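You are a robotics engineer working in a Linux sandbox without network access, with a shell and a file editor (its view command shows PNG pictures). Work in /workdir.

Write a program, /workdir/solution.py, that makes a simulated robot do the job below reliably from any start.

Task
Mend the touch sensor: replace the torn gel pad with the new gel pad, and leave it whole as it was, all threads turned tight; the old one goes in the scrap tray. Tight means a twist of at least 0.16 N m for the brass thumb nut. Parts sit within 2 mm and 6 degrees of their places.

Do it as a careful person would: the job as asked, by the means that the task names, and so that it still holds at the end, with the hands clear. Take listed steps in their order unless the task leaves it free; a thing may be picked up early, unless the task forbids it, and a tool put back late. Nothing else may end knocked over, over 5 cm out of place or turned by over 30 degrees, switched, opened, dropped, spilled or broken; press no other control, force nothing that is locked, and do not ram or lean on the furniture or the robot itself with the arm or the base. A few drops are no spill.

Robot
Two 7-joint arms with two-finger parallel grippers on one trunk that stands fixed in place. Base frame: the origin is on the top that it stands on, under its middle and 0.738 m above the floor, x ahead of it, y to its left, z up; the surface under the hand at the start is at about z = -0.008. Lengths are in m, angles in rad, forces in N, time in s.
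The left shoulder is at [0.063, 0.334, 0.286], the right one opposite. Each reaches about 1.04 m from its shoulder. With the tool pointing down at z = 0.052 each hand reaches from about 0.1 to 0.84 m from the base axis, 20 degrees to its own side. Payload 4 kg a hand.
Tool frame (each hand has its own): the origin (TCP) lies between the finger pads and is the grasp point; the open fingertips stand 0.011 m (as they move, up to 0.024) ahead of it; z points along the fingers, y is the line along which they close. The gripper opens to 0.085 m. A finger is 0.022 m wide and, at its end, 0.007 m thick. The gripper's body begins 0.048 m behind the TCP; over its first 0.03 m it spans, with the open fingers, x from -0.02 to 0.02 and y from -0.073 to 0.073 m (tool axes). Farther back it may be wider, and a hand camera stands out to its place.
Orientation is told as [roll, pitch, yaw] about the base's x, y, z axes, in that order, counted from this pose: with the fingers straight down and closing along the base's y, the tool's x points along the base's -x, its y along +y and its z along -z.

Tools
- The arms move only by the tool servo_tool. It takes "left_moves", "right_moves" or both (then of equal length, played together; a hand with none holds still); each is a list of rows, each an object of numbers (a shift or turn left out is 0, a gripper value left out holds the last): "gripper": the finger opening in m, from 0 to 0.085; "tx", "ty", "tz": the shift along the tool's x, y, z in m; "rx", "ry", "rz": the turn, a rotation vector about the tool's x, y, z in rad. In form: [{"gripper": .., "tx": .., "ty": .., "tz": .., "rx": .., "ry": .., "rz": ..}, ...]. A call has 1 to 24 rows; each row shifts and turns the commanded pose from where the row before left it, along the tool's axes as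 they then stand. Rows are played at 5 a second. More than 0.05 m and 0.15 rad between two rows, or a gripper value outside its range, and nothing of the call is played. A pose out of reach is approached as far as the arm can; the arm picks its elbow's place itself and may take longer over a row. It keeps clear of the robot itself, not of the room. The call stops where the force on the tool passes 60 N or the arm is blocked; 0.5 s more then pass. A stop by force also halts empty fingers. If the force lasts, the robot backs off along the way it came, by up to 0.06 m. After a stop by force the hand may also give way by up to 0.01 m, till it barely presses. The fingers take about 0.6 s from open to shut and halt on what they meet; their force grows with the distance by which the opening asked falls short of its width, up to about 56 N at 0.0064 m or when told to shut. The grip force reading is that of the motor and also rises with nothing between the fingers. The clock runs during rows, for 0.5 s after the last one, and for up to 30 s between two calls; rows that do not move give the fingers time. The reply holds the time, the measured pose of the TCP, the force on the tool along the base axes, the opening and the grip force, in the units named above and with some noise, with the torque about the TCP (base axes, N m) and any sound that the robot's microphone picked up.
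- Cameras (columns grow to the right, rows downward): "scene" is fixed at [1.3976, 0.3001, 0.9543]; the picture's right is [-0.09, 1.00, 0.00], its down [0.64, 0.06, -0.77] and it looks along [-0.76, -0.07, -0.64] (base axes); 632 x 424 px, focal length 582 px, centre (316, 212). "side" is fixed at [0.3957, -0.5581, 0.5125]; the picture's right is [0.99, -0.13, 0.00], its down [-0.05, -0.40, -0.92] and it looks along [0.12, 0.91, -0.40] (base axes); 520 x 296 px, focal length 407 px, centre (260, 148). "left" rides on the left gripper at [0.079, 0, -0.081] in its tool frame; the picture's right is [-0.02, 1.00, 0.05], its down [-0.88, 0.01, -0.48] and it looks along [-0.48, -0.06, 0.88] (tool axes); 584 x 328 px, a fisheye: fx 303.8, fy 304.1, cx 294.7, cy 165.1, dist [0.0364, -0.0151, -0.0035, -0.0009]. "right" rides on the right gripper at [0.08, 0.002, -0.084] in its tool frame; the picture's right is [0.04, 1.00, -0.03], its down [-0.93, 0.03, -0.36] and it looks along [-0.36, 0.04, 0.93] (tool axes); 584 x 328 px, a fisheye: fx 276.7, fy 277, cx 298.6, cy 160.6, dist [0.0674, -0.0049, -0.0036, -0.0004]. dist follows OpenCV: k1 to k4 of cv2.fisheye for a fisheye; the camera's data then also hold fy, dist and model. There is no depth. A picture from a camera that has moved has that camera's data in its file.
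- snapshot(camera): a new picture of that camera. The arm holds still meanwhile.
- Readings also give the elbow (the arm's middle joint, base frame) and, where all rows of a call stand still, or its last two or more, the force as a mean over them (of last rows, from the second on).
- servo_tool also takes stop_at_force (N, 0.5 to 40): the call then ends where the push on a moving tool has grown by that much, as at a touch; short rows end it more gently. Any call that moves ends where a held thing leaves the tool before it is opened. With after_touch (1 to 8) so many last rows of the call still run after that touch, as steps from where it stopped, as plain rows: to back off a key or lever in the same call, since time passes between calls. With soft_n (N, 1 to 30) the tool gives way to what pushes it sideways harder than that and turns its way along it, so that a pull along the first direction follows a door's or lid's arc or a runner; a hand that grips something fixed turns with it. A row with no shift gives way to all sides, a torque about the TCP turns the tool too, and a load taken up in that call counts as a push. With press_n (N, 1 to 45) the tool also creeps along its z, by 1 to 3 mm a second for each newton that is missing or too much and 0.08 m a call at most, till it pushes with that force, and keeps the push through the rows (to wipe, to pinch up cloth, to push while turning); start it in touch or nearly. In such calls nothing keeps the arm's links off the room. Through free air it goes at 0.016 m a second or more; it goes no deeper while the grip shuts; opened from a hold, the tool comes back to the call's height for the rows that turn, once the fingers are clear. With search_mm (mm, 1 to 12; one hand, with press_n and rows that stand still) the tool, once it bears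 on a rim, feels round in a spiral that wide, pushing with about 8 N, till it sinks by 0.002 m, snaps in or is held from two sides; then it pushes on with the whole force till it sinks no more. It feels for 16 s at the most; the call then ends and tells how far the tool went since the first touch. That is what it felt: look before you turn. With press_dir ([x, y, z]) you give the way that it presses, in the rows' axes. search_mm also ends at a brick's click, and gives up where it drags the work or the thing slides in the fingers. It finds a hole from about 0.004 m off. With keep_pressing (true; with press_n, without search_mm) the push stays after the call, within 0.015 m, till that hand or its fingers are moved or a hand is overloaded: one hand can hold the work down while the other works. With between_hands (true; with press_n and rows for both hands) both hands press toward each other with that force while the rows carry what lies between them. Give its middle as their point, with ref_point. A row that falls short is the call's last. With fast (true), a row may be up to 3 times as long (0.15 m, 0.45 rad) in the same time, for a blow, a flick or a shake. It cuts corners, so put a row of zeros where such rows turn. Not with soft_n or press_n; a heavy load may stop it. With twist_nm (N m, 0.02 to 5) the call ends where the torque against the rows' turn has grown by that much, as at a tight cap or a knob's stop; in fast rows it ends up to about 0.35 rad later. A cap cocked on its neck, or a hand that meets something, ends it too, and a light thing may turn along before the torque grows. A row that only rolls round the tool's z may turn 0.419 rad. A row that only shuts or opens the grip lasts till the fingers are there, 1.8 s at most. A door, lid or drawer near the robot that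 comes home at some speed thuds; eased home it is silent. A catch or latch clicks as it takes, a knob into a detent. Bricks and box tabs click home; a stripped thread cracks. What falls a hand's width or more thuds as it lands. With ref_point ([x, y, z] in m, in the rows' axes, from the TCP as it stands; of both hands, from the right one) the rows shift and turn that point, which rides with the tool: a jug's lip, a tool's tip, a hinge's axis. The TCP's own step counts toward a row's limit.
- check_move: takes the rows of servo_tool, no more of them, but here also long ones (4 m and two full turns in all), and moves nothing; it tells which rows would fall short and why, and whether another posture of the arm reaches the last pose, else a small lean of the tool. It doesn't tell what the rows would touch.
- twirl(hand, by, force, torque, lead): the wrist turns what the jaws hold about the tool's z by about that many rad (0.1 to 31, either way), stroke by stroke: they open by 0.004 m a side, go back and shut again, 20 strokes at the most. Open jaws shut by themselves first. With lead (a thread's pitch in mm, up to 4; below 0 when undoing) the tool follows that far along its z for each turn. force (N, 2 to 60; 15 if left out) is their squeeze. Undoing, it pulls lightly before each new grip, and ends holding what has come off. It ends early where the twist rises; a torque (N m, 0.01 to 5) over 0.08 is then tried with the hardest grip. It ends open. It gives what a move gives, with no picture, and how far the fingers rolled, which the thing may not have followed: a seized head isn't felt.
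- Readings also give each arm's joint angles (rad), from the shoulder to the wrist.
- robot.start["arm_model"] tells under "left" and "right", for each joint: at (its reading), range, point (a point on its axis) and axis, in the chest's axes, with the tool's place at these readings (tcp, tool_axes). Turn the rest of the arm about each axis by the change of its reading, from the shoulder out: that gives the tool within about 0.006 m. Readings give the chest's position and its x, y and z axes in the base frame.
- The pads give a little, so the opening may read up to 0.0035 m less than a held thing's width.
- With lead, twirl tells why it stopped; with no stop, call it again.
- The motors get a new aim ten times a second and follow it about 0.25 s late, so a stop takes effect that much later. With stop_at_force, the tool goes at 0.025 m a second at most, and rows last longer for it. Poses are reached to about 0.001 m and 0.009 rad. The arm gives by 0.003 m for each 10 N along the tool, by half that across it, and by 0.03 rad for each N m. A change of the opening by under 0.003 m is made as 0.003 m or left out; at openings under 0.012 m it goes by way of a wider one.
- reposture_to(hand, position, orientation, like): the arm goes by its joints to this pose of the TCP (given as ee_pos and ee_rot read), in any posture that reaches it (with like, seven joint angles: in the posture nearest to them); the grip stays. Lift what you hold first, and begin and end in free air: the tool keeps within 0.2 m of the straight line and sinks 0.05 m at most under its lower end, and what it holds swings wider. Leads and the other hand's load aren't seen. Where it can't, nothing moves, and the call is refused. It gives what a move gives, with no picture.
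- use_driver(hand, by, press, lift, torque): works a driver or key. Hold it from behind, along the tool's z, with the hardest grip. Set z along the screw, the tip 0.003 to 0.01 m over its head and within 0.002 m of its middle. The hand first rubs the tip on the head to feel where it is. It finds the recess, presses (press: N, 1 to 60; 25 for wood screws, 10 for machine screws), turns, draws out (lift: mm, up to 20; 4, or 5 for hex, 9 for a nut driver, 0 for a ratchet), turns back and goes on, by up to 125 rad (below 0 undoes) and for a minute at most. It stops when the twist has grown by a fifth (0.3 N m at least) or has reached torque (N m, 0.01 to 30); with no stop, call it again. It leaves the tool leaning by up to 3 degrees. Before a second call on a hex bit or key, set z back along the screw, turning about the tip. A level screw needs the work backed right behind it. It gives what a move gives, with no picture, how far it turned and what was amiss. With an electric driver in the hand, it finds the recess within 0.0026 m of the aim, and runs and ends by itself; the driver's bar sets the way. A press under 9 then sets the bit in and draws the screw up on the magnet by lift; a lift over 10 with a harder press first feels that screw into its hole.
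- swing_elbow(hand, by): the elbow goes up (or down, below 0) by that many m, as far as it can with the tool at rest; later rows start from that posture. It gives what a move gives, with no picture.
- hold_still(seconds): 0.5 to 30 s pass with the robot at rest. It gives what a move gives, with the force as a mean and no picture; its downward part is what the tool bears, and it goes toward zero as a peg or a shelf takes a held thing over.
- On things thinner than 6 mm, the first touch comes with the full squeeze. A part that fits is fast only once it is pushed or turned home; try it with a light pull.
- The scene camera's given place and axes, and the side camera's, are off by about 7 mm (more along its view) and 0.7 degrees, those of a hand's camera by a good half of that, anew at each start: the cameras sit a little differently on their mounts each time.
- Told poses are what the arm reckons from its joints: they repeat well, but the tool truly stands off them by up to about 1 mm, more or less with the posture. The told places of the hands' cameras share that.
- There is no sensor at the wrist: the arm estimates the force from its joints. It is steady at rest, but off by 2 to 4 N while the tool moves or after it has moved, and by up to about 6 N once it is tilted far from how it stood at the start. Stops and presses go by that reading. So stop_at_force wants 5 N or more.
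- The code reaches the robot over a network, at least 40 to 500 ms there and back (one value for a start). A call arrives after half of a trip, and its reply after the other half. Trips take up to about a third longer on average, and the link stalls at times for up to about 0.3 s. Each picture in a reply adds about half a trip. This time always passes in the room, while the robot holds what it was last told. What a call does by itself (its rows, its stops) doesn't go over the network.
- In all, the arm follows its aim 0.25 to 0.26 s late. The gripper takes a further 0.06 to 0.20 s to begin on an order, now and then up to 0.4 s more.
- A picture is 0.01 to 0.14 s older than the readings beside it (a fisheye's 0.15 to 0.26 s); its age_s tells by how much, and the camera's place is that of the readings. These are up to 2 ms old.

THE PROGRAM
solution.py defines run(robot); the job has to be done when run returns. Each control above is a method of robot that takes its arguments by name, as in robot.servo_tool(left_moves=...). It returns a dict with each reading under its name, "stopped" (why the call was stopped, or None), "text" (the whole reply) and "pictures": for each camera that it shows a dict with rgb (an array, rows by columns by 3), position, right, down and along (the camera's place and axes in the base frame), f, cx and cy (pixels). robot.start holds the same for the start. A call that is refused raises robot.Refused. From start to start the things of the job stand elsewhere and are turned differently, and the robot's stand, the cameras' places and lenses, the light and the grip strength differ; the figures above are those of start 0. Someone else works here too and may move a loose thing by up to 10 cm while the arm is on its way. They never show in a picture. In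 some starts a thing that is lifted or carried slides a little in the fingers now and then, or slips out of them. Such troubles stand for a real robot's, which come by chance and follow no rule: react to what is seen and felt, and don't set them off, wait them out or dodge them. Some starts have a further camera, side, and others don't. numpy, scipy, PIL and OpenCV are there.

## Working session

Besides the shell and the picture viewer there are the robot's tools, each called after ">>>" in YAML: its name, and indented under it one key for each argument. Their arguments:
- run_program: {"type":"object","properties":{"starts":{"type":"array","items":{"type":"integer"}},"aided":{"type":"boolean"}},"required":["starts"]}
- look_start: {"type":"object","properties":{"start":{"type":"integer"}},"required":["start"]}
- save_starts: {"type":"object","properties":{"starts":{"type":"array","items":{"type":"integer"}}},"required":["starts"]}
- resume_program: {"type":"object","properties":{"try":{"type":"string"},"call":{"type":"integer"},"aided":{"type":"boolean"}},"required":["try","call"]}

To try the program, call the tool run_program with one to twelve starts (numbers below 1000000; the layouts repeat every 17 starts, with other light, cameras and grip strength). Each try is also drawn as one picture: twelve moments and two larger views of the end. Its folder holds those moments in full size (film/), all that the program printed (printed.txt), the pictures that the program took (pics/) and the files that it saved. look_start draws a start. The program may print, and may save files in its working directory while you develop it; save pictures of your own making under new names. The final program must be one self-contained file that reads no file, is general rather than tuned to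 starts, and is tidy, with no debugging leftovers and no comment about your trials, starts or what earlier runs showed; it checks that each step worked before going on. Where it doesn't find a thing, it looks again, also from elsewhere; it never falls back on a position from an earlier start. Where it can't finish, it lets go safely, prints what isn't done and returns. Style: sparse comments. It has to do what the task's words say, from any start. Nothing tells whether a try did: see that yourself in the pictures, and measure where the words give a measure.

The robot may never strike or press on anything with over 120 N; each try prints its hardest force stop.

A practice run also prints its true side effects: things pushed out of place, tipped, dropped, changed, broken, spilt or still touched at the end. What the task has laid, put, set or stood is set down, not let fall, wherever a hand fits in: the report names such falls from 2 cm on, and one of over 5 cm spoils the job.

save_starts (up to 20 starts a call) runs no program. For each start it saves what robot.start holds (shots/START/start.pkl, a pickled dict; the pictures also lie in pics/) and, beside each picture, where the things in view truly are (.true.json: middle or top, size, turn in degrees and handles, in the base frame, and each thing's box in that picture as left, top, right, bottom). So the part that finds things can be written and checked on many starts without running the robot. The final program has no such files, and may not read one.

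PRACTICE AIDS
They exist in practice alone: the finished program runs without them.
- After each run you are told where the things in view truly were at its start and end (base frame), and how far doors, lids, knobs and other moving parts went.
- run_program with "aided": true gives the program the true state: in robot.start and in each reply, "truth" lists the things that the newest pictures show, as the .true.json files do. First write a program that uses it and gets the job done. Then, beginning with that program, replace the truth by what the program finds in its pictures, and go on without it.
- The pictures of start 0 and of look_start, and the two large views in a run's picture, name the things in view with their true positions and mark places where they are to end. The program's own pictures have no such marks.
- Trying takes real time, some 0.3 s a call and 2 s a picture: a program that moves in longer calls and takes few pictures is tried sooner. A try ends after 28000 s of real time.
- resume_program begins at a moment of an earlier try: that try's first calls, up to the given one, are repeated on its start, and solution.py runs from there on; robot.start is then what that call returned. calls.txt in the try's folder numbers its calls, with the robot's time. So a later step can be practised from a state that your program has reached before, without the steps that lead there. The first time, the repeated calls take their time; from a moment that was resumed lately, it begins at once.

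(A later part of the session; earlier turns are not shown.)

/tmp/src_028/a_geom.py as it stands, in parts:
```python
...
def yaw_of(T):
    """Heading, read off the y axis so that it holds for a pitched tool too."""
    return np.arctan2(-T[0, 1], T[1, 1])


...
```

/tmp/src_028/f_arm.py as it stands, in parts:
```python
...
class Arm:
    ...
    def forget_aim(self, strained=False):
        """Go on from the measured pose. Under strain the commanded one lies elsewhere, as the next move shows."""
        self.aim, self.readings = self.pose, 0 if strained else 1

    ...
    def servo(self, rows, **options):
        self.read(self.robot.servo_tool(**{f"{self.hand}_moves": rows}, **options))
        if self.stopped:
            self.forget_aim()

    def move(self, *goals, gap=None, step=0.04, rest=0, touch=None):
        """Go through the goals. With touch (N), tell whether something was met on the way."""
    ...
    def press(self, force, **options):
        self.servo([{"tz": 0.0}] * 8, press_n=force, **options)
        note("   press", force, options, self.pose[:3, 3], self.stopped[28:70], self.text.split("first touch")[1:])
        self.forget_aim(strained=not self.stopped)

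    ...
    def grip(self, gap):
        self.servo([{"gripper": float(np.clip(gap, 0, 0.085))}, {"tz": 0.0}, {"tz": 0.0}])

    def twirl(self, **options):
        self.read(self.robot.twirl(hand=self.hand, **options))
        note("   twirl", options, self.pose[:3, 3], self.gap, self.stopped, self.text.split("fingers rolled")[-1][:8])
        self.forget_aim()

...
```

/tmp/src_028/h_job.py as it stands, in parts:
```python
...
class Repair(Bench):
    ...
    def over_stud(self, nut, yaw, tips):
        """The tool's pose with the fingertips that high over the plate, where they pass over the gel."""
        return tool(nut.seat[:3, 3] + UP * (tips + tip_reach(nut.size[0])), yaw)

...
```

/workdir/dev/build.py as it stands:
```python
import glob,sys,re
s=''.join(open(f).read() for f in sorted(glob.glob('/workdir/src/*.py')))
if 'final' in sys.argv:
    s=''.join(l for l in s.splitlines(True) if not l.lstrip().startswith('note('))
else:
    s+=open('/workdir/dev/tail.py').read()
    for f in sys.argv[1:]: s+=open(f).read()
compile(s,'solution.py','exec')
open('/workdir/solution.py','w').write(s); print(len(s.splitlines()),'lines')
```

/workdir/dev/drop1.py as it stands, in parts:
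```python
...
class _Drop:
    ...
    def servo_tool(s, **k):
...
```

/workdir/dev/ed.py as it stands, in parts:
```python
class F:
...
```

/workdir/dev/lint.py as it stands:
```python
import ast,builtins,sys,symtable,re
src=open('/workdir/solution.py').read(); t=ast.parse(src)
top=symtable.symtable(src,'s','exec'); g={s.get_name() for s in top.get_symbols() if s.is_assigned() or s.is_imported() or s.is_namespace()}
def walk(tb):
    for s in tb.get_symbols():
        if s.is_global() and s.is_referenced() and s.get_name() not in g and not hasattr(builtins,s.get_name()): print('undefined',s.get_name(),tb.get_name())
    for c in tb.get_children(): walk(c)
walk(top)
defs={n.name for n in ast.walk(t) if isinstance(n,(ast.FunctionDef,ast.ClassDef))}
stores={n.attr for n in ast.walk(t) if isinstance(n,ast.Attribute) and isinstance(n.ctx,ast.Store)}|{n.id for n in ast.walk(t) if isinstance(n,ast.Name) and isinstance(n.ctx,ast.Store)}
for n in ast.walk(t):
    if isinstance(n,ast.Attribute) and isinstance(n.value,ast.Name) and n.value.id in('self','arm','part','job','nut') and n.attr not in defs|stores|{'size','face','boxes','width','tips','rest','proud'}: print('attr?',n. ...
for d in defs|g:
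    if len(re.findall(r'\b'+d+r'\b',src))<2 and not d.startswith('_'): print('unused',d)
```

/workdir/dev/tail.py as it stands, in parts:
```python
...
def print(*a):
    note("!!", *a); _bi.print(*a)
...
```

View /tmp/a.png

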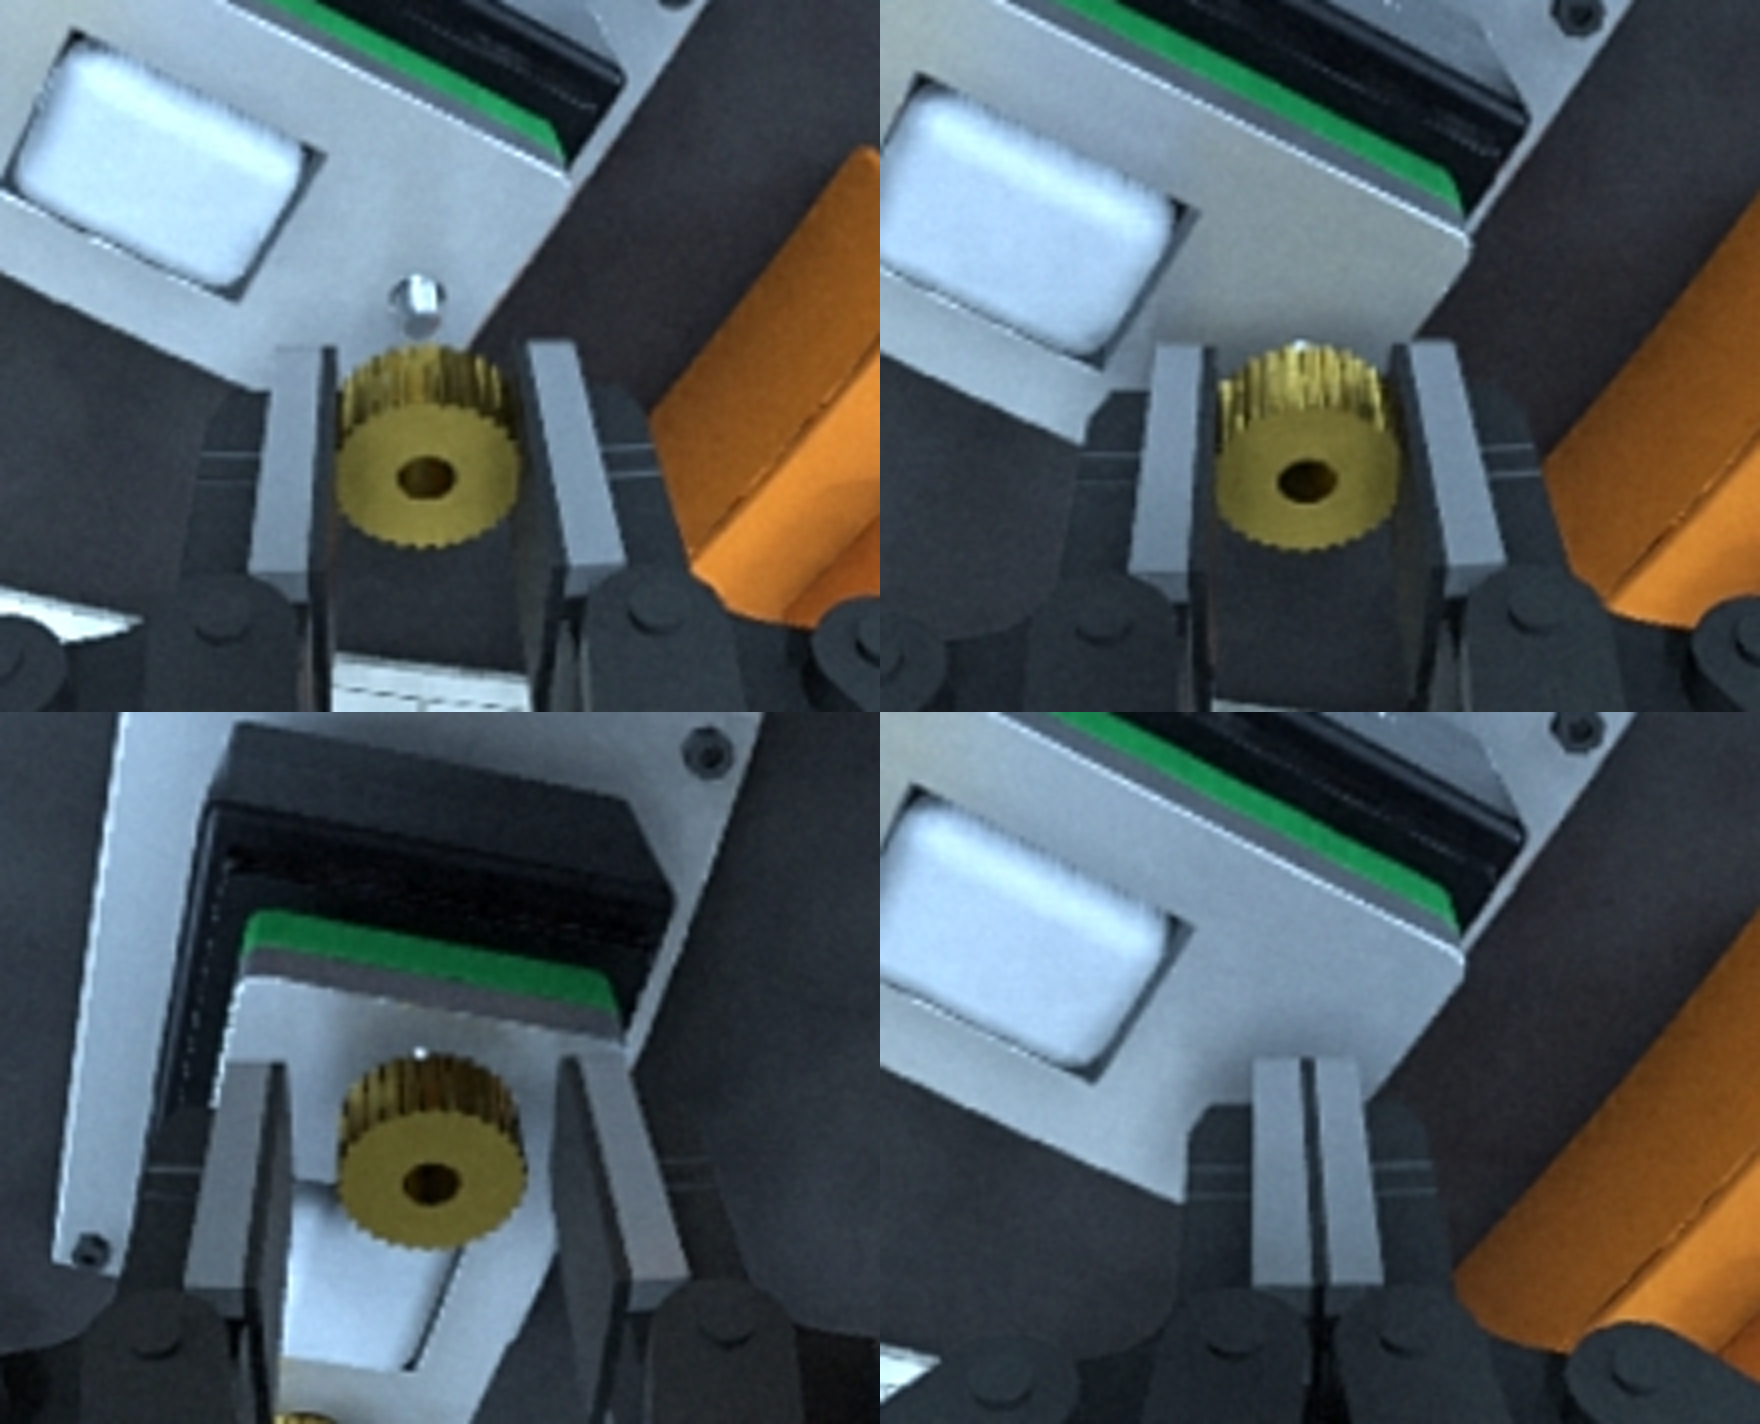

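```bash
cd /workdir && cat > solution.py <<'EOF'
def run(robot):
    def show(r, tag):
        s = robot.snapshot(camera="left")
        t = [(x.get('centre'), x.get('yaw'), x.get('tilt')) for x in s.get('truth') or [] if 'nut' in x['name']]
        ex = [l[:160] for l in r['text'].split('\n') if not l.startswith(('left_','right_','chest','t:','left joints','right joints','every row'))]
        print(tag, r['t'], r['left_ee_pos'], r['left_ee_rot'], r['left_contact_force'], r['left_moment'], r['left_finger_gap'], t, ex)
    show(robot.start, 'start')
    for k in range(6):
        r = robot.servo_tool(left_moves=[{"rz": 0.26}] * 2 + [{"tz": 0.0}] * 2)
        show(r, 'roll')
    r = robot.servo_tool(left_moves=[{"gripper": 0.029}, {"tz": 0.0}, {"tz": 0.0}])
    show(r, 'open')
    r = robot.hold_still(seconds=1)
    show(r, 'wait')
EOF
```

```text
(no output)
```

>>> resume_program:
  try: "028_start186"
  call: 331
  aided: true

```text
start 186: the program ran to its end; ended at 1174 s after 17 calls; force stops 0; side effects: the hand isn't clear of ts clamp; picture: runs/031_start186/film.png
truly, at the start (base frame, m): new gel pad middle [0.666, 0.185, 0.009], turned -118.0 degrees; dust hood middle [0.615, 0.3, 0.076], turned 42.0 degrees; scrap tray top [0.473, 0.06, 0.001], turned -2.0 degrees; scrap tray middle [0.473, 0.06, 0.011], turned -2.0 degrees; leaflet middle [0.403, 0.456, 0.131], turned 58.0 degrees
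truly, at the end (base frame, m): new gel pad middle [0.616, 0.3, 0.06], turned -138.0 degrees; light ring middle [0.615, 0.299, 0.056], turned 42.0 degrees; clamp plate middle [0.615, 0.3, 0.064], turned 42.0 degrees; brass thumb nut middle [0.586, 0.274, 0.081], turned -130.0 degrees; brass thumb nut middle [0.644, 0.326, 0.075], turned 32.0 degrees; dust hood middle [0.481, 0.21, 0.031], turned -48.0 degrees; torn gel pad middle [0.473, 0.061, 0.013], turned -32.0 degrees; scrap tray top [0.474, 0.06, 0.001], turned -2.0 degrees; leaflet middle [0.403, 0.456, 0.131], turned 58.0 degrees; scrap tray middle [0.474, 0.06, 0.011], turned -2.0 degrees
start 1160.0 [0.5868, 0.2742, 0.1001] [0.005, 0.0, 2.822] [-0.4, 1.7, -1.0] [-0.26, -0.02, -0.05] 0.0208 [([0.586, 0.274, 0.082], 49.0, 0), ([0.644, 0.326, 0.075], 32.0, 0)] ["stopped in row 11 (left hand): the force on the tool changed by as much as was asked; the commanded pose now lies on the row's line, as far along as the tool go"]
roll 1161.6 [0.587, 0.2743, 0.0999] [0.004, -0.003, 2.293] [-1.4, 2.0, -2.8] [-0.1, 0.03, -0.07] 0.0208 [([0.586, 0.274, 0.082], 18.0, 0), ([0.644, 0.326, 0.075], 32.0, 0)] []
roll 1163.3 [0.5872, 0.2745, 0.0998] [0.004, -0.002, 1.777] [-0.1, 3.0, -4.2] [0.02, -0.02, -0.13] 0.0208 [([0.586, 0.274, 0.082], -11.0, 0), ([0.644, 0.326, 0.075], 32.0, 0)] []
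roll 1164.9 [0.5873, 0.2744, 0.0997] [0.004, -0.004, 1.26] [0.7, 2.6, -5.4] [0.16, 0.03, 0.03] 0.0208 [([0.586, 0.274, 0.082], -41.0, 0), ([0.644, 0.326, 0.075], 32.0, 0)] []
roll 1166.6 [0.5873, 0.2743, 0.0995] [0.002, -0.004, 0.742] [0.4, 3.0, -4.8] [0.19, 0.07, -0.03] 0.0208 [([0.586, 0.274, 0.081], -70.0, 0), ([0.644, 0.326, 0.075], 32.0, 0)] []
roll 1168.2 [0.5873, 0.2742, 0.0993] [0.002, -0.002, 0.217] [0.1, 3.9, -6.6] [-0.07, 0.15, -0.03] 0.0208 [([0.586, 0.274, 0.081], -100.0, 0), ([0.644, 0.326, 0.075], 32.0, 0)] []
roll 1169.9 [0.5872, 0.274, 0.0991] [0.004, -0.002, -0.305] [0.2, 0.9, -6.2] [0.01, -0.04, -0.06] 0.0208 [([0.586, 0.274, 0.081], -130.0, 0), ([0.644, 0.326, 0.075], 32.0, 0)] []
open 1172.0 [0.5872, 0.274, 0.0991] [0.004, 0.0, -0.305] [0.9, 0.7, -0.5] [-0.12, 0.05, -0.15] 0.0291 [([0.586, 0.274, 0.081], -130.0, 0), ([0.644, 0.326, 0.075], 32.0, 0)] []
wait 1173.8 [0.5872, 0.274, 0.0991] [0.004, 0.0, -0.305] [0.9, 0.8, -0.5] [-0.14, 0.04, -0.15] 0.0291 [([0.586, 0.274, 0.081], -130.0, 0), ([0.644, 0.326, 0.075], 32.0, 0)] []
```

```bash
cd /workdir && cat > solution.py <<'EOF'
def run(robot):
    def show(r, tag, snap=True):
        s = robot.snapshot(camera="left") if snap else {}
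        t = [(x.get('centre'), x.get('yaw'), x.get('tilt')) for x in s.get('truth') or [] if 'nut' in x['name']]
        ex = [l[:160] for l in r['text'].split('\n') if not l.startswith(('left_','right_','chest','t:','left joints','right joints','every row'))]
        print(tag, r['t'], r['left_ee_pos'], r['left_ee_rot'], r['left_contact_force'], r['left_moment'], r['left_finger_gap'], r['left_joint angles'], t[:1], ex)
    for k in range(5):
        r = robot.twirl(hand="left", by=1.571, lead=1.0, torque=0.26, force=30)
        show(r, 'twirl')
EOF
```

```text
(no output)
```

>>> resume_program:
  try: "028_start186"
  call: 331
  aided: true

```text
start 186: the program ran to its end; ended at 1182 s after 10 calls; force stops 0; side effects: the hand isn't clear of ts clamp; picture: runs/032_start186/film.png
truly, at the start (base frame, m): new gel pad middle [0.666, 0.185, 0.009], turned -118.0 degrees; dust hood middle [0.615, 0.3, 0.076], turned 42.0 degrees; scrap tray top [0.473, 0.06, 0.001], turned -2.0 degrees; scrap tray middle [0.473, 0.06, 0.011], turned -2.0 degrees; leaflet middle [0.403, 0.456, 0.131], turned 58.0 degrees
truly, at the end (base frame, m): new gel pad middle [0.616, 0.3, 0.06], turned -138.0 degrees; light ring middle [0.615, 0.299, 0.056], turned 42.0 degrees; clamp plate middle [0.615, 0.3, 0.064], turned 42.0 degrees; brass thumb nut middle [0.594, 0.26, 0.075], turned -126.0 degrees; brass thumb nut middle [0.644, 0.326, 0.075], turned 32.0 degrees; dust hood middle [0.481, 0.21, 0.031], turned -48.0 degrees; torn gel pad middle [0.473, 0.061, 0.013], turned -32.0 degrees; scrap tray top [0.474, 0.06, 0.001], turned -2.0 degrees; leaflet middle [0.403, 0.456, 0.131], turned 58.0 degrees; scrap tray middle [0.474, 0.06,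 0.011], turned -2.0 degrees
twirl 1167.3 [0.5884, 0.2727, 0.1028] [-0.007, -0.014, 1.248] [0.9, -0.3, 1.7] [0.0, 0.13, -0.05] 0.0312 [-0.15, 0.777, -0.457, 1.485, 0.403, 0.965, 1.47] [([0.589, 0.27, 0.078], -26.0, 42)] ['fingers rolled: 1.571', 'strokes: 2']
twirl 1175.1 [0.5958, 0.2675, 0.1107] [0.0, -0.01, -0.321] [1.0, 0.0, 0.0] [-0.13, 0.16, -0.11] 0.0185 [-0.328, 0.897, -0.845, 1.438, 0.71, 1.115, 2.826] [([0.593, 0.266, 0.079], 170.0, 89)] ['fingers rolled: 1.571', 'strokes: 2']
twirl 1176.7 [0.5946, 0.2683, 0.1093] [0.002, -0.01, -0.321] [1.1, -0.2, 0.9] [-0.03, 0.15, 0.01] 0.0 [-0.33, 0.897, -0.845, 1.445, 0.712, 1.108, 2.822] [([0.594, 0.26, 0.075], -126.0, 0)] ['fingers rolled: 0.0', 'strokes: 0', 'stopped: the grip shut on nothing']
twirl 1179.0 [0.5945, 0.2683, 0.1096] [0.0, -0.01, -0.321] [1.1, -0.3, 0.9] [-0.01, 0.16, 0.0] 0.0 [-0.33, 0.897, -0.845, 1.445, 0.71, 1.11, 2.824] [([0.594, 0.26, 0.075], -126.0, 0)] ['fingers rolled: 0.0', 'strokes: 0', 'stopped: the jaws are shut, and hold nothing']
twirl 1181.3 [0.5945, 0.2683, 0.1096] [0.002, -0.01, -0.321] [1.1, -0.3, 0.8] [0.0, 0.17, -0.01] 0.0 [-0.33, 0.897, -0.845, 1.445, 0.71, 1.11, 2.824] [([0.594, 0.26, 0.075], -126.0, 0)] ['fingers rolled: 0.0', 'strokes: 0', 'stopped: the jaws are shut, and hold nothing']
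```

```bash
cd /workdir/dev && cat > t31.py <<'EOF'
from util import *
rows=[]
for f in sorted(glob.glob('/workdir/runs/0[012]*/rec.pkl')):
    run=f.split('/')[-2]
    if int(run[:3])<10: continue
    try: calls=pickle.load(open(f,'rb'))
    except Exception: continue
    for n,(name,k,d) in enumerate(calls):
        if name=='twirl':
            h=k['hand']; p=calls[n-1][2]
            if f'{h}_ee_pos' not in p or f'{h}_ee_pos' not in d: continue
            dp=(np.array(d[f'{h}_ee_pos'])-p[f'{h}_ee_pos'])*1000
            dj=np.array(d[f'{h}_joint angles'])-p[f'{h}_joint angles']
            rows.append((abs(dj[2]),run,n,h,k['by'],np.round(dp,1),np.round(p[f'{h}_joint angles'],2),np.round(dj,2),d['stopped']))
print(len(rows))
rows.sort(key=lambda r:-r[0])
for r in rows[:25]: print(*r[1:])
print(np.percentile([r[0] for r in rows],[50,75,90,95,99]))
for r in [r for r in rows if r[4]==5.0][:12]: print(*r[1:])
EOF
python3 t31.py
```

```text
1345
027_start113 123 right -31.0 [-0.2  0.6  1.6] [-0.06  0.3   0.35  2.38 -0.22  0.49  0.31] [-1.22  0.75 -2.   -0.04  1.36  0.77  2.75] None
019_start147 127 right -31.0 [0.1 1.1 1.8] [-0.11  0.3   0.3   2.38 -0.19  0.48  0.27] [-1.16  0.7  -1.9  -0.02  1.33  0.71  2.78] None
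012_start11 117 right -31.0 [0.  0.2 2. ] [-0.23  0.3   0.16  2.38 -0.11  0.48  0.19] [-1.05  0.74 -1.79 -0.03  1.25  0.76  2.86] None
015_start113 117 right -31.0 [-0.4  0.4  2.9] [-0.26  0.3   0.11  2.38 -0.07  0.47  0.14] [-1.02  0.74 -1.74 -0.03  1.21  0.77  2.92] None
019_start147 102 right -31.0 [0.5 0.2 2.1] [-0.02  0.44  0.58  2.18 -0.42  0.63  0.36] [-1.2   0.27 -1.71 -0.04  1.3   0.25  2.65] None
018_start130 119 right -31.0 [0.3 0.  2.7] [-0.31  0.3   0.05  2.38 -0.03  0.47  0.1 ] [-0.96  0.72 -1.66 -0.03  1.17  0.75  2.96] None
010_start11 117 right -31.0 [0.6 0.6 3.1] [-0.36  0.3  -0.    2.38 -0.01  0.47  0.08] [-0.91  0.74 -1.62 -0.03  1.14  0.77  2.98] None
016_start134 130 right -31.0 [-1.1 -0.8  2.9] [ 1.68  0.6   0.43  1.83 -0.34  0.79  0.36] [-0.93  0.28 -1.53 -0.03  1.27  0.28  2.52] None
022_start168 138 right -31.0 [-0.1 -0.1  4. ] [ 1.66  0.6   0.4   1.82 -0.32  0.79  0.33] [-0.92  0.29 -1.51 -0.02  1.25  0.29  2.54] None
019_start151 104 right -31.0 [ 0.1 -0.4  2.9] [ 1.4   0.45  0.1   2.08 -0.08  0.62  0.18] [-0.86  0.42 -1.37 -0.03  1.08  0.43  2.76] None
019_start151 138 right -31.0 [-0.5  0.2  2.9] [ 1.56  0.58  0.25  1.83 -0.2   0.76  0.22] [-0.82  0.31 -1.37 -0.03  1.13  0.33  2.65] None
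015_start107 145 left -31.0 [-0.1 -0.1  2.5] [-0.14  0.55 -0.25  1.91  0.2   0.71 -0.52] [ 0.89  0.21  1.36  0.04 -1.04  0.27 -2.49] None
010_start15 127 right -31.0 [-0.1 -0.5  2.5] [ 1.52  0.58  0.2   1.82 -0.16  0.76 -0.08] [-0.8   0.34 -1.36 -0.02  1.12  0.35  3.02] None
018_start140 126 left -31.0 [ 0.7 -0.3  1.5] [-0.24  0.64 -0.34  1.78  0.29  0.77 -0.27] [ 0.85  0.16  1.34  0.03 -1.08  0.23 -2.7 ] None
012_start11 268 right 5.0 [ 0.6 -0.3 -0.6] [-0.52  0.3  -0.2   2.37  0.13  0.48 -0.08] [ 1.01  0.17  1.33  0.03 -0.86  0.2  -0.85] None
012_start5 123 left -31.0 [-0.2  0.1  2.5] [-0.13  0.55 -0.22  1.9   0.18  0.71  0.03] [ 0.86  0.2   1.32  0.05 -1.    0.26 -3.05] None
010_start15 100 right -31.0 [-0.5 -0.3  2.4] [ 1.36  0.45  0.06  2.08 -0.05  0.61 -0.11] [-0.82  0.4  -1.31 -0.03  1.05  0.42  2.95] None
010_start11 93 right -31.0 [-0.2 -0.3  3.4] [-0.4   0.4   0.07  2.16 -0.05  0.58  0.22] [-0.86  0.35 -1.27 -0.03  0.96  0.35  2.85] None
012_start8 95 left -31.0 [-0.4  0.4  4. ] [-0.21  0.63 -0.11  1.73  0.09  0.79 -0.3 ] [ 0.72  0.22  1.2   0.04 -0.94  0.29 -2.68] None
015_start117 109 right -31.0 [-0.4 -0.5  3.9] [ 1.26  0.46 -0.08  2.07  0.06  0.62 -0.22] [-0.73  0.42 -1.2  -0.02  0.94  0.44  3.07] None
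012_start5 96 left -31.0 [-0.4 -0.8  1.7] [ 0.11  0.46 -0.12  2.07  0.08  0.62 -0.05] [ 0.83  0.19  1.19  0.03 -0.85  0.24 -2.97] None
022_start154 103 left -31.0 [0.7 0.  2.7] [-0.03  0.64 -0.24  1.71  0.2   0.81 -0.1 ] [ 0.74  0.14  1.19  0.03 -0.94  0.19 -2.83] None
020_start113 98 right -31.0 [-0.6 -0.1  2.4] [-0.43  0.4   0.03  2.17 -0.03  0.57 -0.06] [-0.8   0.32 -1.17 -0.03  0.91  0.31  3.07] None
012_start11 93 right -31.0 [0.6 0.1 3.2] [-0.49  0.4  -0.04  2.16  0.03  0.57  0.14] [-0.78  0.36 -1.17 -0.04  0.89  0.36  2.93] None
012_start0 127 left -31.0 [0.4 0.5 3.4] [ 0.05  0.66 -0.23  1.69  0.19  0.81 -0.02] [ 0.71  0.14  1.17  0.02 -0.93  0.21 -3.05] None
[0.043  0.298  0.8516 1.0364 1.3383]
012_start11 268 right 5.0 [ 0.6 -0.3 -0.6] [-0.52  0.3  -0.2   2.37  0.13  0.48 -0.08] [ 1.01  0.17  1.33  0.03 -0.86  0.2  -0.85] None
019_start147 308 right 5.0 [ 1.2  0.3 -0.9] [-0.25  0.3   0.13  2.37 -0.08  0.48  0.16] [ 0.75  0.18  1.01  0.03 -0.66  0.18 -1.07] None
019_start138 391 left 5.0 [ 0.5 -1.  -0.8] [ 1.41  0.48  0.24  2.01 -0.18  0.67  0.34] [-0.63  0.1  -0.88 -0.03  0.67  0.08  1.2 ] None
016_start124 315 left 5.0 [-0.1  0.6 -1. ] [ 0.36  0.44  0.22  2.08 -0.18  0.63  0.23] [-0.55  0.07 -0.74 -0.03  0.56  0.05  1.29] None
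016_start126 365 left 5.0 [ 1.3  0.5 -0.6] [ 0.38  0.55  0.23  1.84 -0.17  0.74  0.11] [-0.47  0.06 -0.7  -0.02  0.56  0.05  1.33] None
022_start153 336 left 5.0 [ 0.2 -0.3 -0.6] [ 0.34  0.63  0.21  1.71 -0.18  0.8   0.32] [-0.44  0.06 -0.68 -0.01  0.57  0.03  1.36] None
019_start138 300 left 5.0 [ 0.6 -0.7 -1.1] [ 1.25  0.36 -0.09  2.22  0.06  0.56  0.02] [-0.51  0.13 -0.68 -0.02  0.51  0.1   1.32] None
012_start2 274 left 5.0 [ 0.4 -0.1 -1.2] [ 1.14  0.37 -0.23  2.22  0.16  0.57 -0.08] [-0.44  0.13 -0.6  -0.01  0.46  0.09  1.37] None
018_start143 318 left 5.0 [ 0.6  1.  -1. ] [ 0.19  0.55 -0.04  1.83  0.05  0.74 -0.12] [-0.38  0.09 -0.56 -0.02  0.45  0.08  1.45] None
022_start168 376 right 5.0 [ 0.1 -1.  -0.1] [ 1.09  0.48 -0.31  2.04  0.23  0.68 -0.39] [ 0.42 -0.03  0.56  0.02 -0.4  -0.01 -1.46] None
022_start153 368 left 5.0 [ 0.3 -0.3 -0.9] [ 0.33  0.56 -0.04  1.86  0.04  0.72 -0.04] [-0.36  0.08 -0.53 -0.01  0.43  0.07  1.46] None
018_start136 358 left 5.0 [ 0.2  0.2 -1.3] [ 0.31  0.56 -0.04  1.86  0.02  0.72 -0.02] [-0.35  0.08 -0.52 -0.02  0.44  0.08  1.45] None
```

```bash
cd /workdir && cat > /tmp/head.py <<'EOF'
def run(robot):
    def show(r, tag, snap=True):
        s = robot.snapshot(camera="left") if snap else {}
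        t = [(x.get('centre'), x.get('yaw'), x.get('tilt')) for x in s.get('truth') or [] if 'nut' in x['name']]
        ex = [l[:160] for l in r['text'].split('\n') if not l.startswith(('left_','right_','chest','t:','left joints','right joints','every row'))]
        print(tag, r['t'], r['left_ee_pos'], r['left_ee_rot'], r['left_contact_force'], r['left_moment'], r['left_finger_gap'], t[:1], ex)
EOF
cat /tmp/head.py > solution.py; cat >> solution.py <<'EOF'
    for k in range(3):
        r = robot.twirl(hand="left", by=0.3, lead=1.0, torque=0.26, force=30)
        show(r, 'twirl')
EOF
```

```text
(no output)
```

>>> resume_program:
  try: "028_start186"
  call: 331
  aided: true

```text
start 186: the program ran to its end; ended at 1170 s after 6 calls; force stops 0; side effects: the hand isn't clear of ts clamp; picture: runs/033_start186/film.png
truly, at the start (base frame, m): new gel pad middle [0.666, 0.185, 0.009], turned -118.0 degrees; dust hood middle [0.615, 0.3, 0.076], turned 42.0 degrees; scrap tray top [0.473, 0.06, 0.001], turned -2.0 degrees; scrap tray middle [0.473, 0.06, 0.011], turned -2.0 degrees; leaflet middle [0.403, 0.456, 0.131], turned 58.0 degrees
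truly, at the end (base frame, m): new gel pad middle [0.616, 0.3, 0.06], turned -138.0 degrees; light ring middle [0.615, 0.299, 0.056], turned 42.0 degrees; clamp plate middle [0.615, 0.3, 0.064], turned 42.0 degrees; brass thumb nut middle [0.489, 0.38, 0.005], turned 50.0 degrees; brass thumb nut middle [0.644, 0.326, 0.075], turned 32.0 degrees; dust hood middle [0.481, 0.21, 0.031], turned -48.0 degrees; torn gel pad middle [0.473, 0.061, 0.013], turned -32.0 degrees; scrap tray top [0.474, 0.06, 0.001], turned -2.0 degrees; leaflet middle [0.402, 0.456, 0.131], turned 58.0 degrees; scrap tray middle [0.474, 0.06, 0.011], turned -2.0 degrees
twirl 1164.9 [0.5876, 0.2726, 0.1027] [-0.016, -0.014, 2.518] [0.8, -0.3, 0.0] [0.06, -0.03, -0.06] 0.0312 [([0.489, 0.38, 0.005], 50.0, 0)] ['fingers rolled: 0.297', 'strokes: 1']
twirl 1167.5 [0.5876, 0.2726, 0.1027] [-0.016, -0.014, 2.518] [0.8, -0.4, 0.1] [0.06, -0.02, -0.06] 0.0 [([0.489, 0.38, 0.005], 50.0, 0)] ['fingers rolled: 0.0', 'strokes: 0', 'stopped: the jaws are shut, and hold nothing']
twirl 1169.9 [0.5876, 0.2726, 0.1027] [-0.016, -0.014, 2.518] [0.7, -0.3, 0.1] [0.06, -0.04, -0.07] 0.0 [([0.489, 0.38, 0.005], 50.0, 0)] ['fingers rolled: 0.0', 'strokes: 0', 'stopped: the jaws are shut, and hold nothing']
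```

```bash
cd /workdir && cat /tmp/head.py > solution.py; cat >> solution.py <<'EOF'
    r = robot.servo_tool(left_moves=[{"rz": 0.2}] * 8 + [{"tz": 0.0}] * 2, press_n=5)
    show(r, 'roll', False)
    r = robot.twirl(hand="left", by=0.3, lead=1.0, torque=0.26, force=30)
    show(r, 'twirl')
    r = robot.twirl(hand="left", by=5.0, lead=1.0, torque=0.26, force=30)
    show(r, 'twirl')
EOF
```

```text
(no output)
```

>>> resume_program:
  try: "028_start186"
  call: 331
  aided: true

```text
start 186: the program ran to its end; ended at 1199 s after 5 calls; force stops 0; side effects: the hand isn't clear of ts clamp; picture: runs/034_start186/film.png
truly, at the start (base frame, m): new gel pad middle [0.666, 0.185, 0.009], turned -118.0 degrees; dust hood middle [0.615, 0.3, 0.076], turned 42.0 degrees; scrap tray top [0.473, 0.06, 0.001], turned -2.0 degrees; scrap tray middle [0.473, 0.06, 0.011], turned -2.0 degrees; leaflet middle [0.403, 0.456, 0.131], turned 58.0 degrees
truly, at the end (base frame, m): new gel pad middle [0.615, 0.3, 0.06], turned -138.0 degrees; light ring middle [0.615, 0.299, 0.056], turned 42.0 degrees; clamp plate middle [0.615, 0.3, 0.064], turned 42.0 degrees; brass thumb nut middle [0.586, 0.274, 0.081], turned 15.0 degrees; brass thumb nut middle [0.644, 0.326, 0.075], turned 32.0 degrees; dust hood middle [0.481, 0.21, 0.031], turned -48.0 degrees; torn gel pad middle [0.473, 0.061, 0.013], turned -32.0 degrees; scrap tray top [0.474, 0.06, 0.001], turned -2.0 degrees; leaflet middle [0.403, 0.456, 0.131], turned 58.0 degrees; scrap tray middle [0.474, 0.06, 0.011], turned -2.0 degrees
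roll 1163.4 [0.5873, 0.2745, 0.0995] [0.005, -0.003, 1.22] [-2.6, 2.7, 6.2] [-0.13, 0.11, -0.11] 0.0208 [] []
twirl 1168.3 [0.5877, 0.2739, 0.0967] [0.0, 0.005, 0.92] [1.1, 0.9, 1.1] [-0.13, 0.11, -0.06] 0.0312 [([0.586, 0.274, 0.081], -60.0, 0)] ['fingers rolled: 0.297', 'strokes: 1']
twirl 1198.5 [0.5868, 0.2743, 0.0968] [0.0, 0.001, 2.222] [1.1, 0.5, -0.2] [-0.12, -0.04, -0.06] 0.0312 [([0.586, 0.274, 0.081], 15.0, 0)] ['fingers rolled: 4.992', 'strokes: 3']
```

```bash
cd /workdir && grep -n "def press" -A4 src/f_arm.py && grep -n "def screw_on" -A18 src/h_job.py && grep -n "def reposture" -A32 src/f_arm.py && cat dev/ed.py
```

```text
147:    def press(self, force, **options):
148-        self.servo([{"tz": 0.0}] * 8, press_n=force, **options)
149-        note("   press", force, options, self.pose[:3, 3], self.stopped[28:70], self.text.split("first touch")[1:])
150-        self.forget_aim(strained=not self.stopped)
151-
252:    def screw_on(self, nut, pose):
253-        arm = self.arm
254-        self.held, nut.pose = None, pose @ inv(self.grasp.pose)
255-        for k in range(8):
256-            arm.twirl(by=12.5 if k else 5.0, lead=1.0, torque=TIGHT, force=30)
257-            nut.fastened = "twist" in arm.stopped
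258-            if arm.stopped:
259-                break
260-            arm.move(self.over_stud(nut, yaw_of(arm.pose), 7.5 * MM))
261-        arm.grip(nut.size[0] + PLAY)
262-        arm.move(raised(arm.aim, 0.03), step=0.01)
263-
264-    # ------------------------------------------------------------ the steps
265-
266-    def free_hand(self):
267-        """Set down whatever is still held, and rise."""
268-        arm, part = self.arm, self.held
269-        if not self.table:
270-            return
173:    def reposture(self, radius, height, lean):
174-        """Untwist the arm, with the wrist at that radius and height and at its present bearing."""
175-        bearing = self.bearing(apply(self.pose, self.WRIST))
176-        wrist = apply(level(self.shoulder * [1, 1, 0], bearing), (radius, 0, height))
177-        pose = tool(wrist, bearing + np.pi, lean) @ frame(-self.WRIST)
178-        if self.pose[2, 3] < 0.4:
179-            with suppress(Trouble):
180-                self.move(at_height(self.aim, 0.42))
181-        self.read(self.robot.reposture_to(
182-            hand=self.hand, position=pose[:3, 3].tolist(),
183-            orientation=Rotation.from_matrix((pose @ FINGERS_DOWN)[:3, :3]).as_euler("xyz").tolist(),
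184-            like=[float(self.sense * bearing), 0.2, 0.0, 1.2, 0.0, 1.2, 0.0]))
185-        note("   reposture", self.hand, self.joints, self.stopped)
186-        self.forget_aim()
187-
188-    def stow(self):
189-        if not self.stowed:
190-            self.reposture(0.2, 0.9, 1.2)
191-            self.stowed = True
192-
193-    def unstow(self):
194-        self.reposture(0.38, 0.73, 0.2)
195-        self.stowed = False
196-
197-    def untangle(self):
198-        """Undo a flip of the shoulder or the wrist."""
199-        if max(abs(self.joints[2]), abs(self.joints[4])) > 1.6 or self.joints[5] < 0:
200-            self.unstow()
201-
202-    def view(self):
203-        return View(self.robot.snapshot(camera=self.hand)["pictures"][self.hand], self)
204-
205-
class F:
    def __init__(s,n): s.p='/workdir/src/'+n; s.s=open(s.p).read()
    def r(s,a,b):
        assert s.s.count(a)==1,(s.s.count(a),a); s.s=s.s.replace(a,b); s.w(); return s
    def cut(s,a,b,new=''):
        i=s.s.index(a); j=s.s.index(b,i+1); old=s.s[i:j]; s.s=s.s[:i]+new+s.s[j:]; s.w(); return old
    def w(s): open(s.p,'w').write(s.s)
```

```bash
cd /workdir && tail -22 runs/028_start186/calls.txt; cat runs/028_start186/pics/542_left.json
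```

```text
481 1439.0 s servo_tool
482 1441.0 s servo_tool
483 1441.2 s snapshot
484 1441.7 s check_move
485 1445.4 s servo_tool
486 1447.2 s servo_tool
487 1447.3 s snapshot
488 1448.5 s check_move
489 1452.2 s servo_tool
490 1454.2 s servo_tool
491 1454.3 s snapshot
492 1455.8 s check_move
493 1458.7 s servo_tool
494 1460.1 s servo_tool
495 1460.2 s snapshot
496 1460.9 s check_move
497 1464.6 s servo_tool
498 1466.0 s servo_tool
499 1466.1 s snapshot
500 1468.3 s servo_tool
501 1469.9 s servo_tool
502 1472.1 s servo_tool
{"position": [0.5307, 0.0647, 0.2023], "right": [0.1187, -0.9921, -0.0405], "down": [-0.9395, -0.1255, 0.3187], "along": [-0.3212, 0.0002, -0.947], "f": 294.4, "cx": 279.4, "cy": 163.1, "fy": 294.7, "dist": [0.0302, -0.0191, -0.0038, -0.0014], "model": "fisheye", "age_s": 0.195}
```

```bash
cd /workdir && python3 - <<'EOF'
import sys; sys.path.insert(0,'dev')
from ed import F
F('f_arm.py').r('''    def press(self, force, **options):
        self.servo([{"tz": 0.0}] * 8, press_n=force, **options)''','''    def press(self, force, roll=0.0, **options):
        self.servo([{"rz": roll / 8}] * 8, press_n=force, **options)''')
F('h_job.py').r('''        self.held, nut.pose = None, pose @ inv(self.grasp.pose)
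        for k in range(8):
            arm.twirl(by=12.5 if k else 5.0, lead=1.0, torque=TIGHT, force=30)
            nut.fastened = "twist" in arm.stopped
            if arm.stopped:
                break
            arm.move(self.over_stud(nut, yaw_of(arm.pose), 7.5 * MM))
''','''        # The thread is started under a light push, before the fingers first let go.
        arm.press(5, roll=1.8)
        self.held, nut.pose = None, pose @ inv(self.grasp.pose)
        arm.grip(nut.size[0] + 0.01)
        arm.forget_aim(strained=True)
        for _ in range(8):
            arm.move(self.over_stud(nut, yaw_of(arm.pose), 7.5 * MM))
            arm.twirl(by=12.5, lead=1.0, torque=TIGHT, force=30)
            nut.fastened = "twist" in arm.stopped
            if arm.stopped:
                break
''')
EOF
cat /tmp/head.py > solution.py; cat >> solution.py <<'EOF'
    r = robot.servo_tool(left_moves=[{"rz": 0.0}] * 8, press_n=12, search_mm=3)
    show(r, 'search', False)
    r = robot.servo_tool(left_moves=[{"rz": 0.225}] * 8, press_n=5)
    show(r, 'roll', False)
    r = robot.servo_tool(left_moves=[{"gripper": 0.031}, {"tz": 0.0}, {"tz": 0.0}])
    show(r, 'open')
    for k in range(6):
        r = robot.servo_tool(left_moves=[{"tz": r['left_ee_pos'][2] - 0.1}])
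        r = robot.twirl(hand="left", by=12.5, lead=1.0, torque=0.26, force=30)
        show(r, 'twirl')
        if r['stopped']: break
EOF
```

```text
(no output)
```

>>> resume_program:
  try: "028_start186"
  call: 331
  aided: true

```text
start 186: the program ran to its end; ended at 1391 s after 16 calls; force stops 0; side effects: the hand isn't clear of ts clamp; picture: runs/035_start186/film.png
truly, at the start (base frame, m): new gel pad middle [0.666, 0.185, 0.009], turned -118.0 degrees; dust hood middle [0.615, 0.3, 0.076], turned 42.0 degrees; scrap tray top [0.473, 0.06, 0.001], turned -2.0 degrees; scrap tray middle [0.473, 0.06, 0.011], turned -2.0 degrees; leaflet middle [0.403, 0.456, 0.131], turned 58.0 degrees
truly, at the end (base frame, m): new gel pad middle [0.615, 0.3, 0.06], turned -138.0 degrees; light ring middle [0.615, 0.299, 0.056], turned 42.0 degrees; clamp plate middle [0.615, 0.3, 0.064], turned 42.0 degrees; brass thumb nut middle [0.586, 0.274, 0.075], turned 166.0 degrees; brass thumb nut middle [0.644, 0.326, 0.075], turned 32.0 degrees; dust hood middle [0.481, 0.21, 0.031], turned -48.0 degrees; torn gel pad middle [0.473, 0.061, 0.013], turned -32.0 degrees; scrap tray top [0.474, 0.06, 0.001], turned -2.0 degrees; leaflet middle [0.403, 0.456, 0.131], turned 58.0 degrees; scrap tray middle [0.474, 0.06, 0.011], turned -2.0 degrees
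search 1177.2 [0.5869, 0.2738, 0.0996] [-0.014, -0.007, 2.818] [-1.2, -5.0, 8.5] [-0.11, 0.08, -0.11] 0.0208 [] ['the left tool went since the first touch: [0.0001, -0.0003, -0.0004]']
roll 1180.6 [0.5873, 0.2741, 0.0991] [0.002, -0.016, 1.023] [-0.2, -3.9, 5.4] [-0.18, -0.2, -0.11] 0.0208 [] []
open 1182.4 [0.5873, 0.274, 0.0991] [0.002, -0.016, 1.023] [0.6, 0.1, 1.1] [-0.04, 0.03, -0.13] 0.0312 [([0.586, 0.274, 0.081], -53.0, 0)] []
twirl 1242.5 [0.5864, 0.2737, 0.0962] [0.021, -0.014, 1.079] [0.9, 0.8, 0.2] [-0.01, 0.09, -0.07] 0.0312 [([0.586, 0.274, 0.08], -44.0, 0)] ['fingers rolled: 12.497', 'strokes: 5']
twirl 1303.2 [0.5874, 0.274, 0.0987] [0.021, -0.023, 1.131] [0.6, 0.6, 0.4] [-0.09, 0.0, -0.13] 0.0312 [([0.586, 0.274, 0.078], -41.0, 0)] ['fingers rolled: 12.497', 'strokes: 6']
twirl 1363.8 [0.5868, 0.274, 0.0983] [0.016, -0.024, 1.187] [1.3, 0.5, 0.7] [-0.17, 0.11, 0.0] 0.0312 [([0.586, 0.274, 0.076], -38.0, 0)] ['fingers rolled: 12.497', 'strokes: 6']
twirl 1391.1 [0.5869, 0.2733, 0.1001] [-0.026, -0.028, 2.635] [1.8, 0.1, 0.4] [-0.11, 0.25, 0.0] 0.0317 [([0.586, 0.274, 0.075], 166.0, 0)] ['fingers rolled: 2.688', 'strokes: 4', 'stopped: the twist at the wrist rose to the torque asked for']
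```

```bash
cd /workdir && python3 dev/build.py final && python3 dev/lint.py; awk 'length>120' solution.py | head; cp solution.py /tmp/final_036.py; rm -rf /tmp/src_036; cp -r src /tmp/src_036
```

```text
1740 lines
unused run
```

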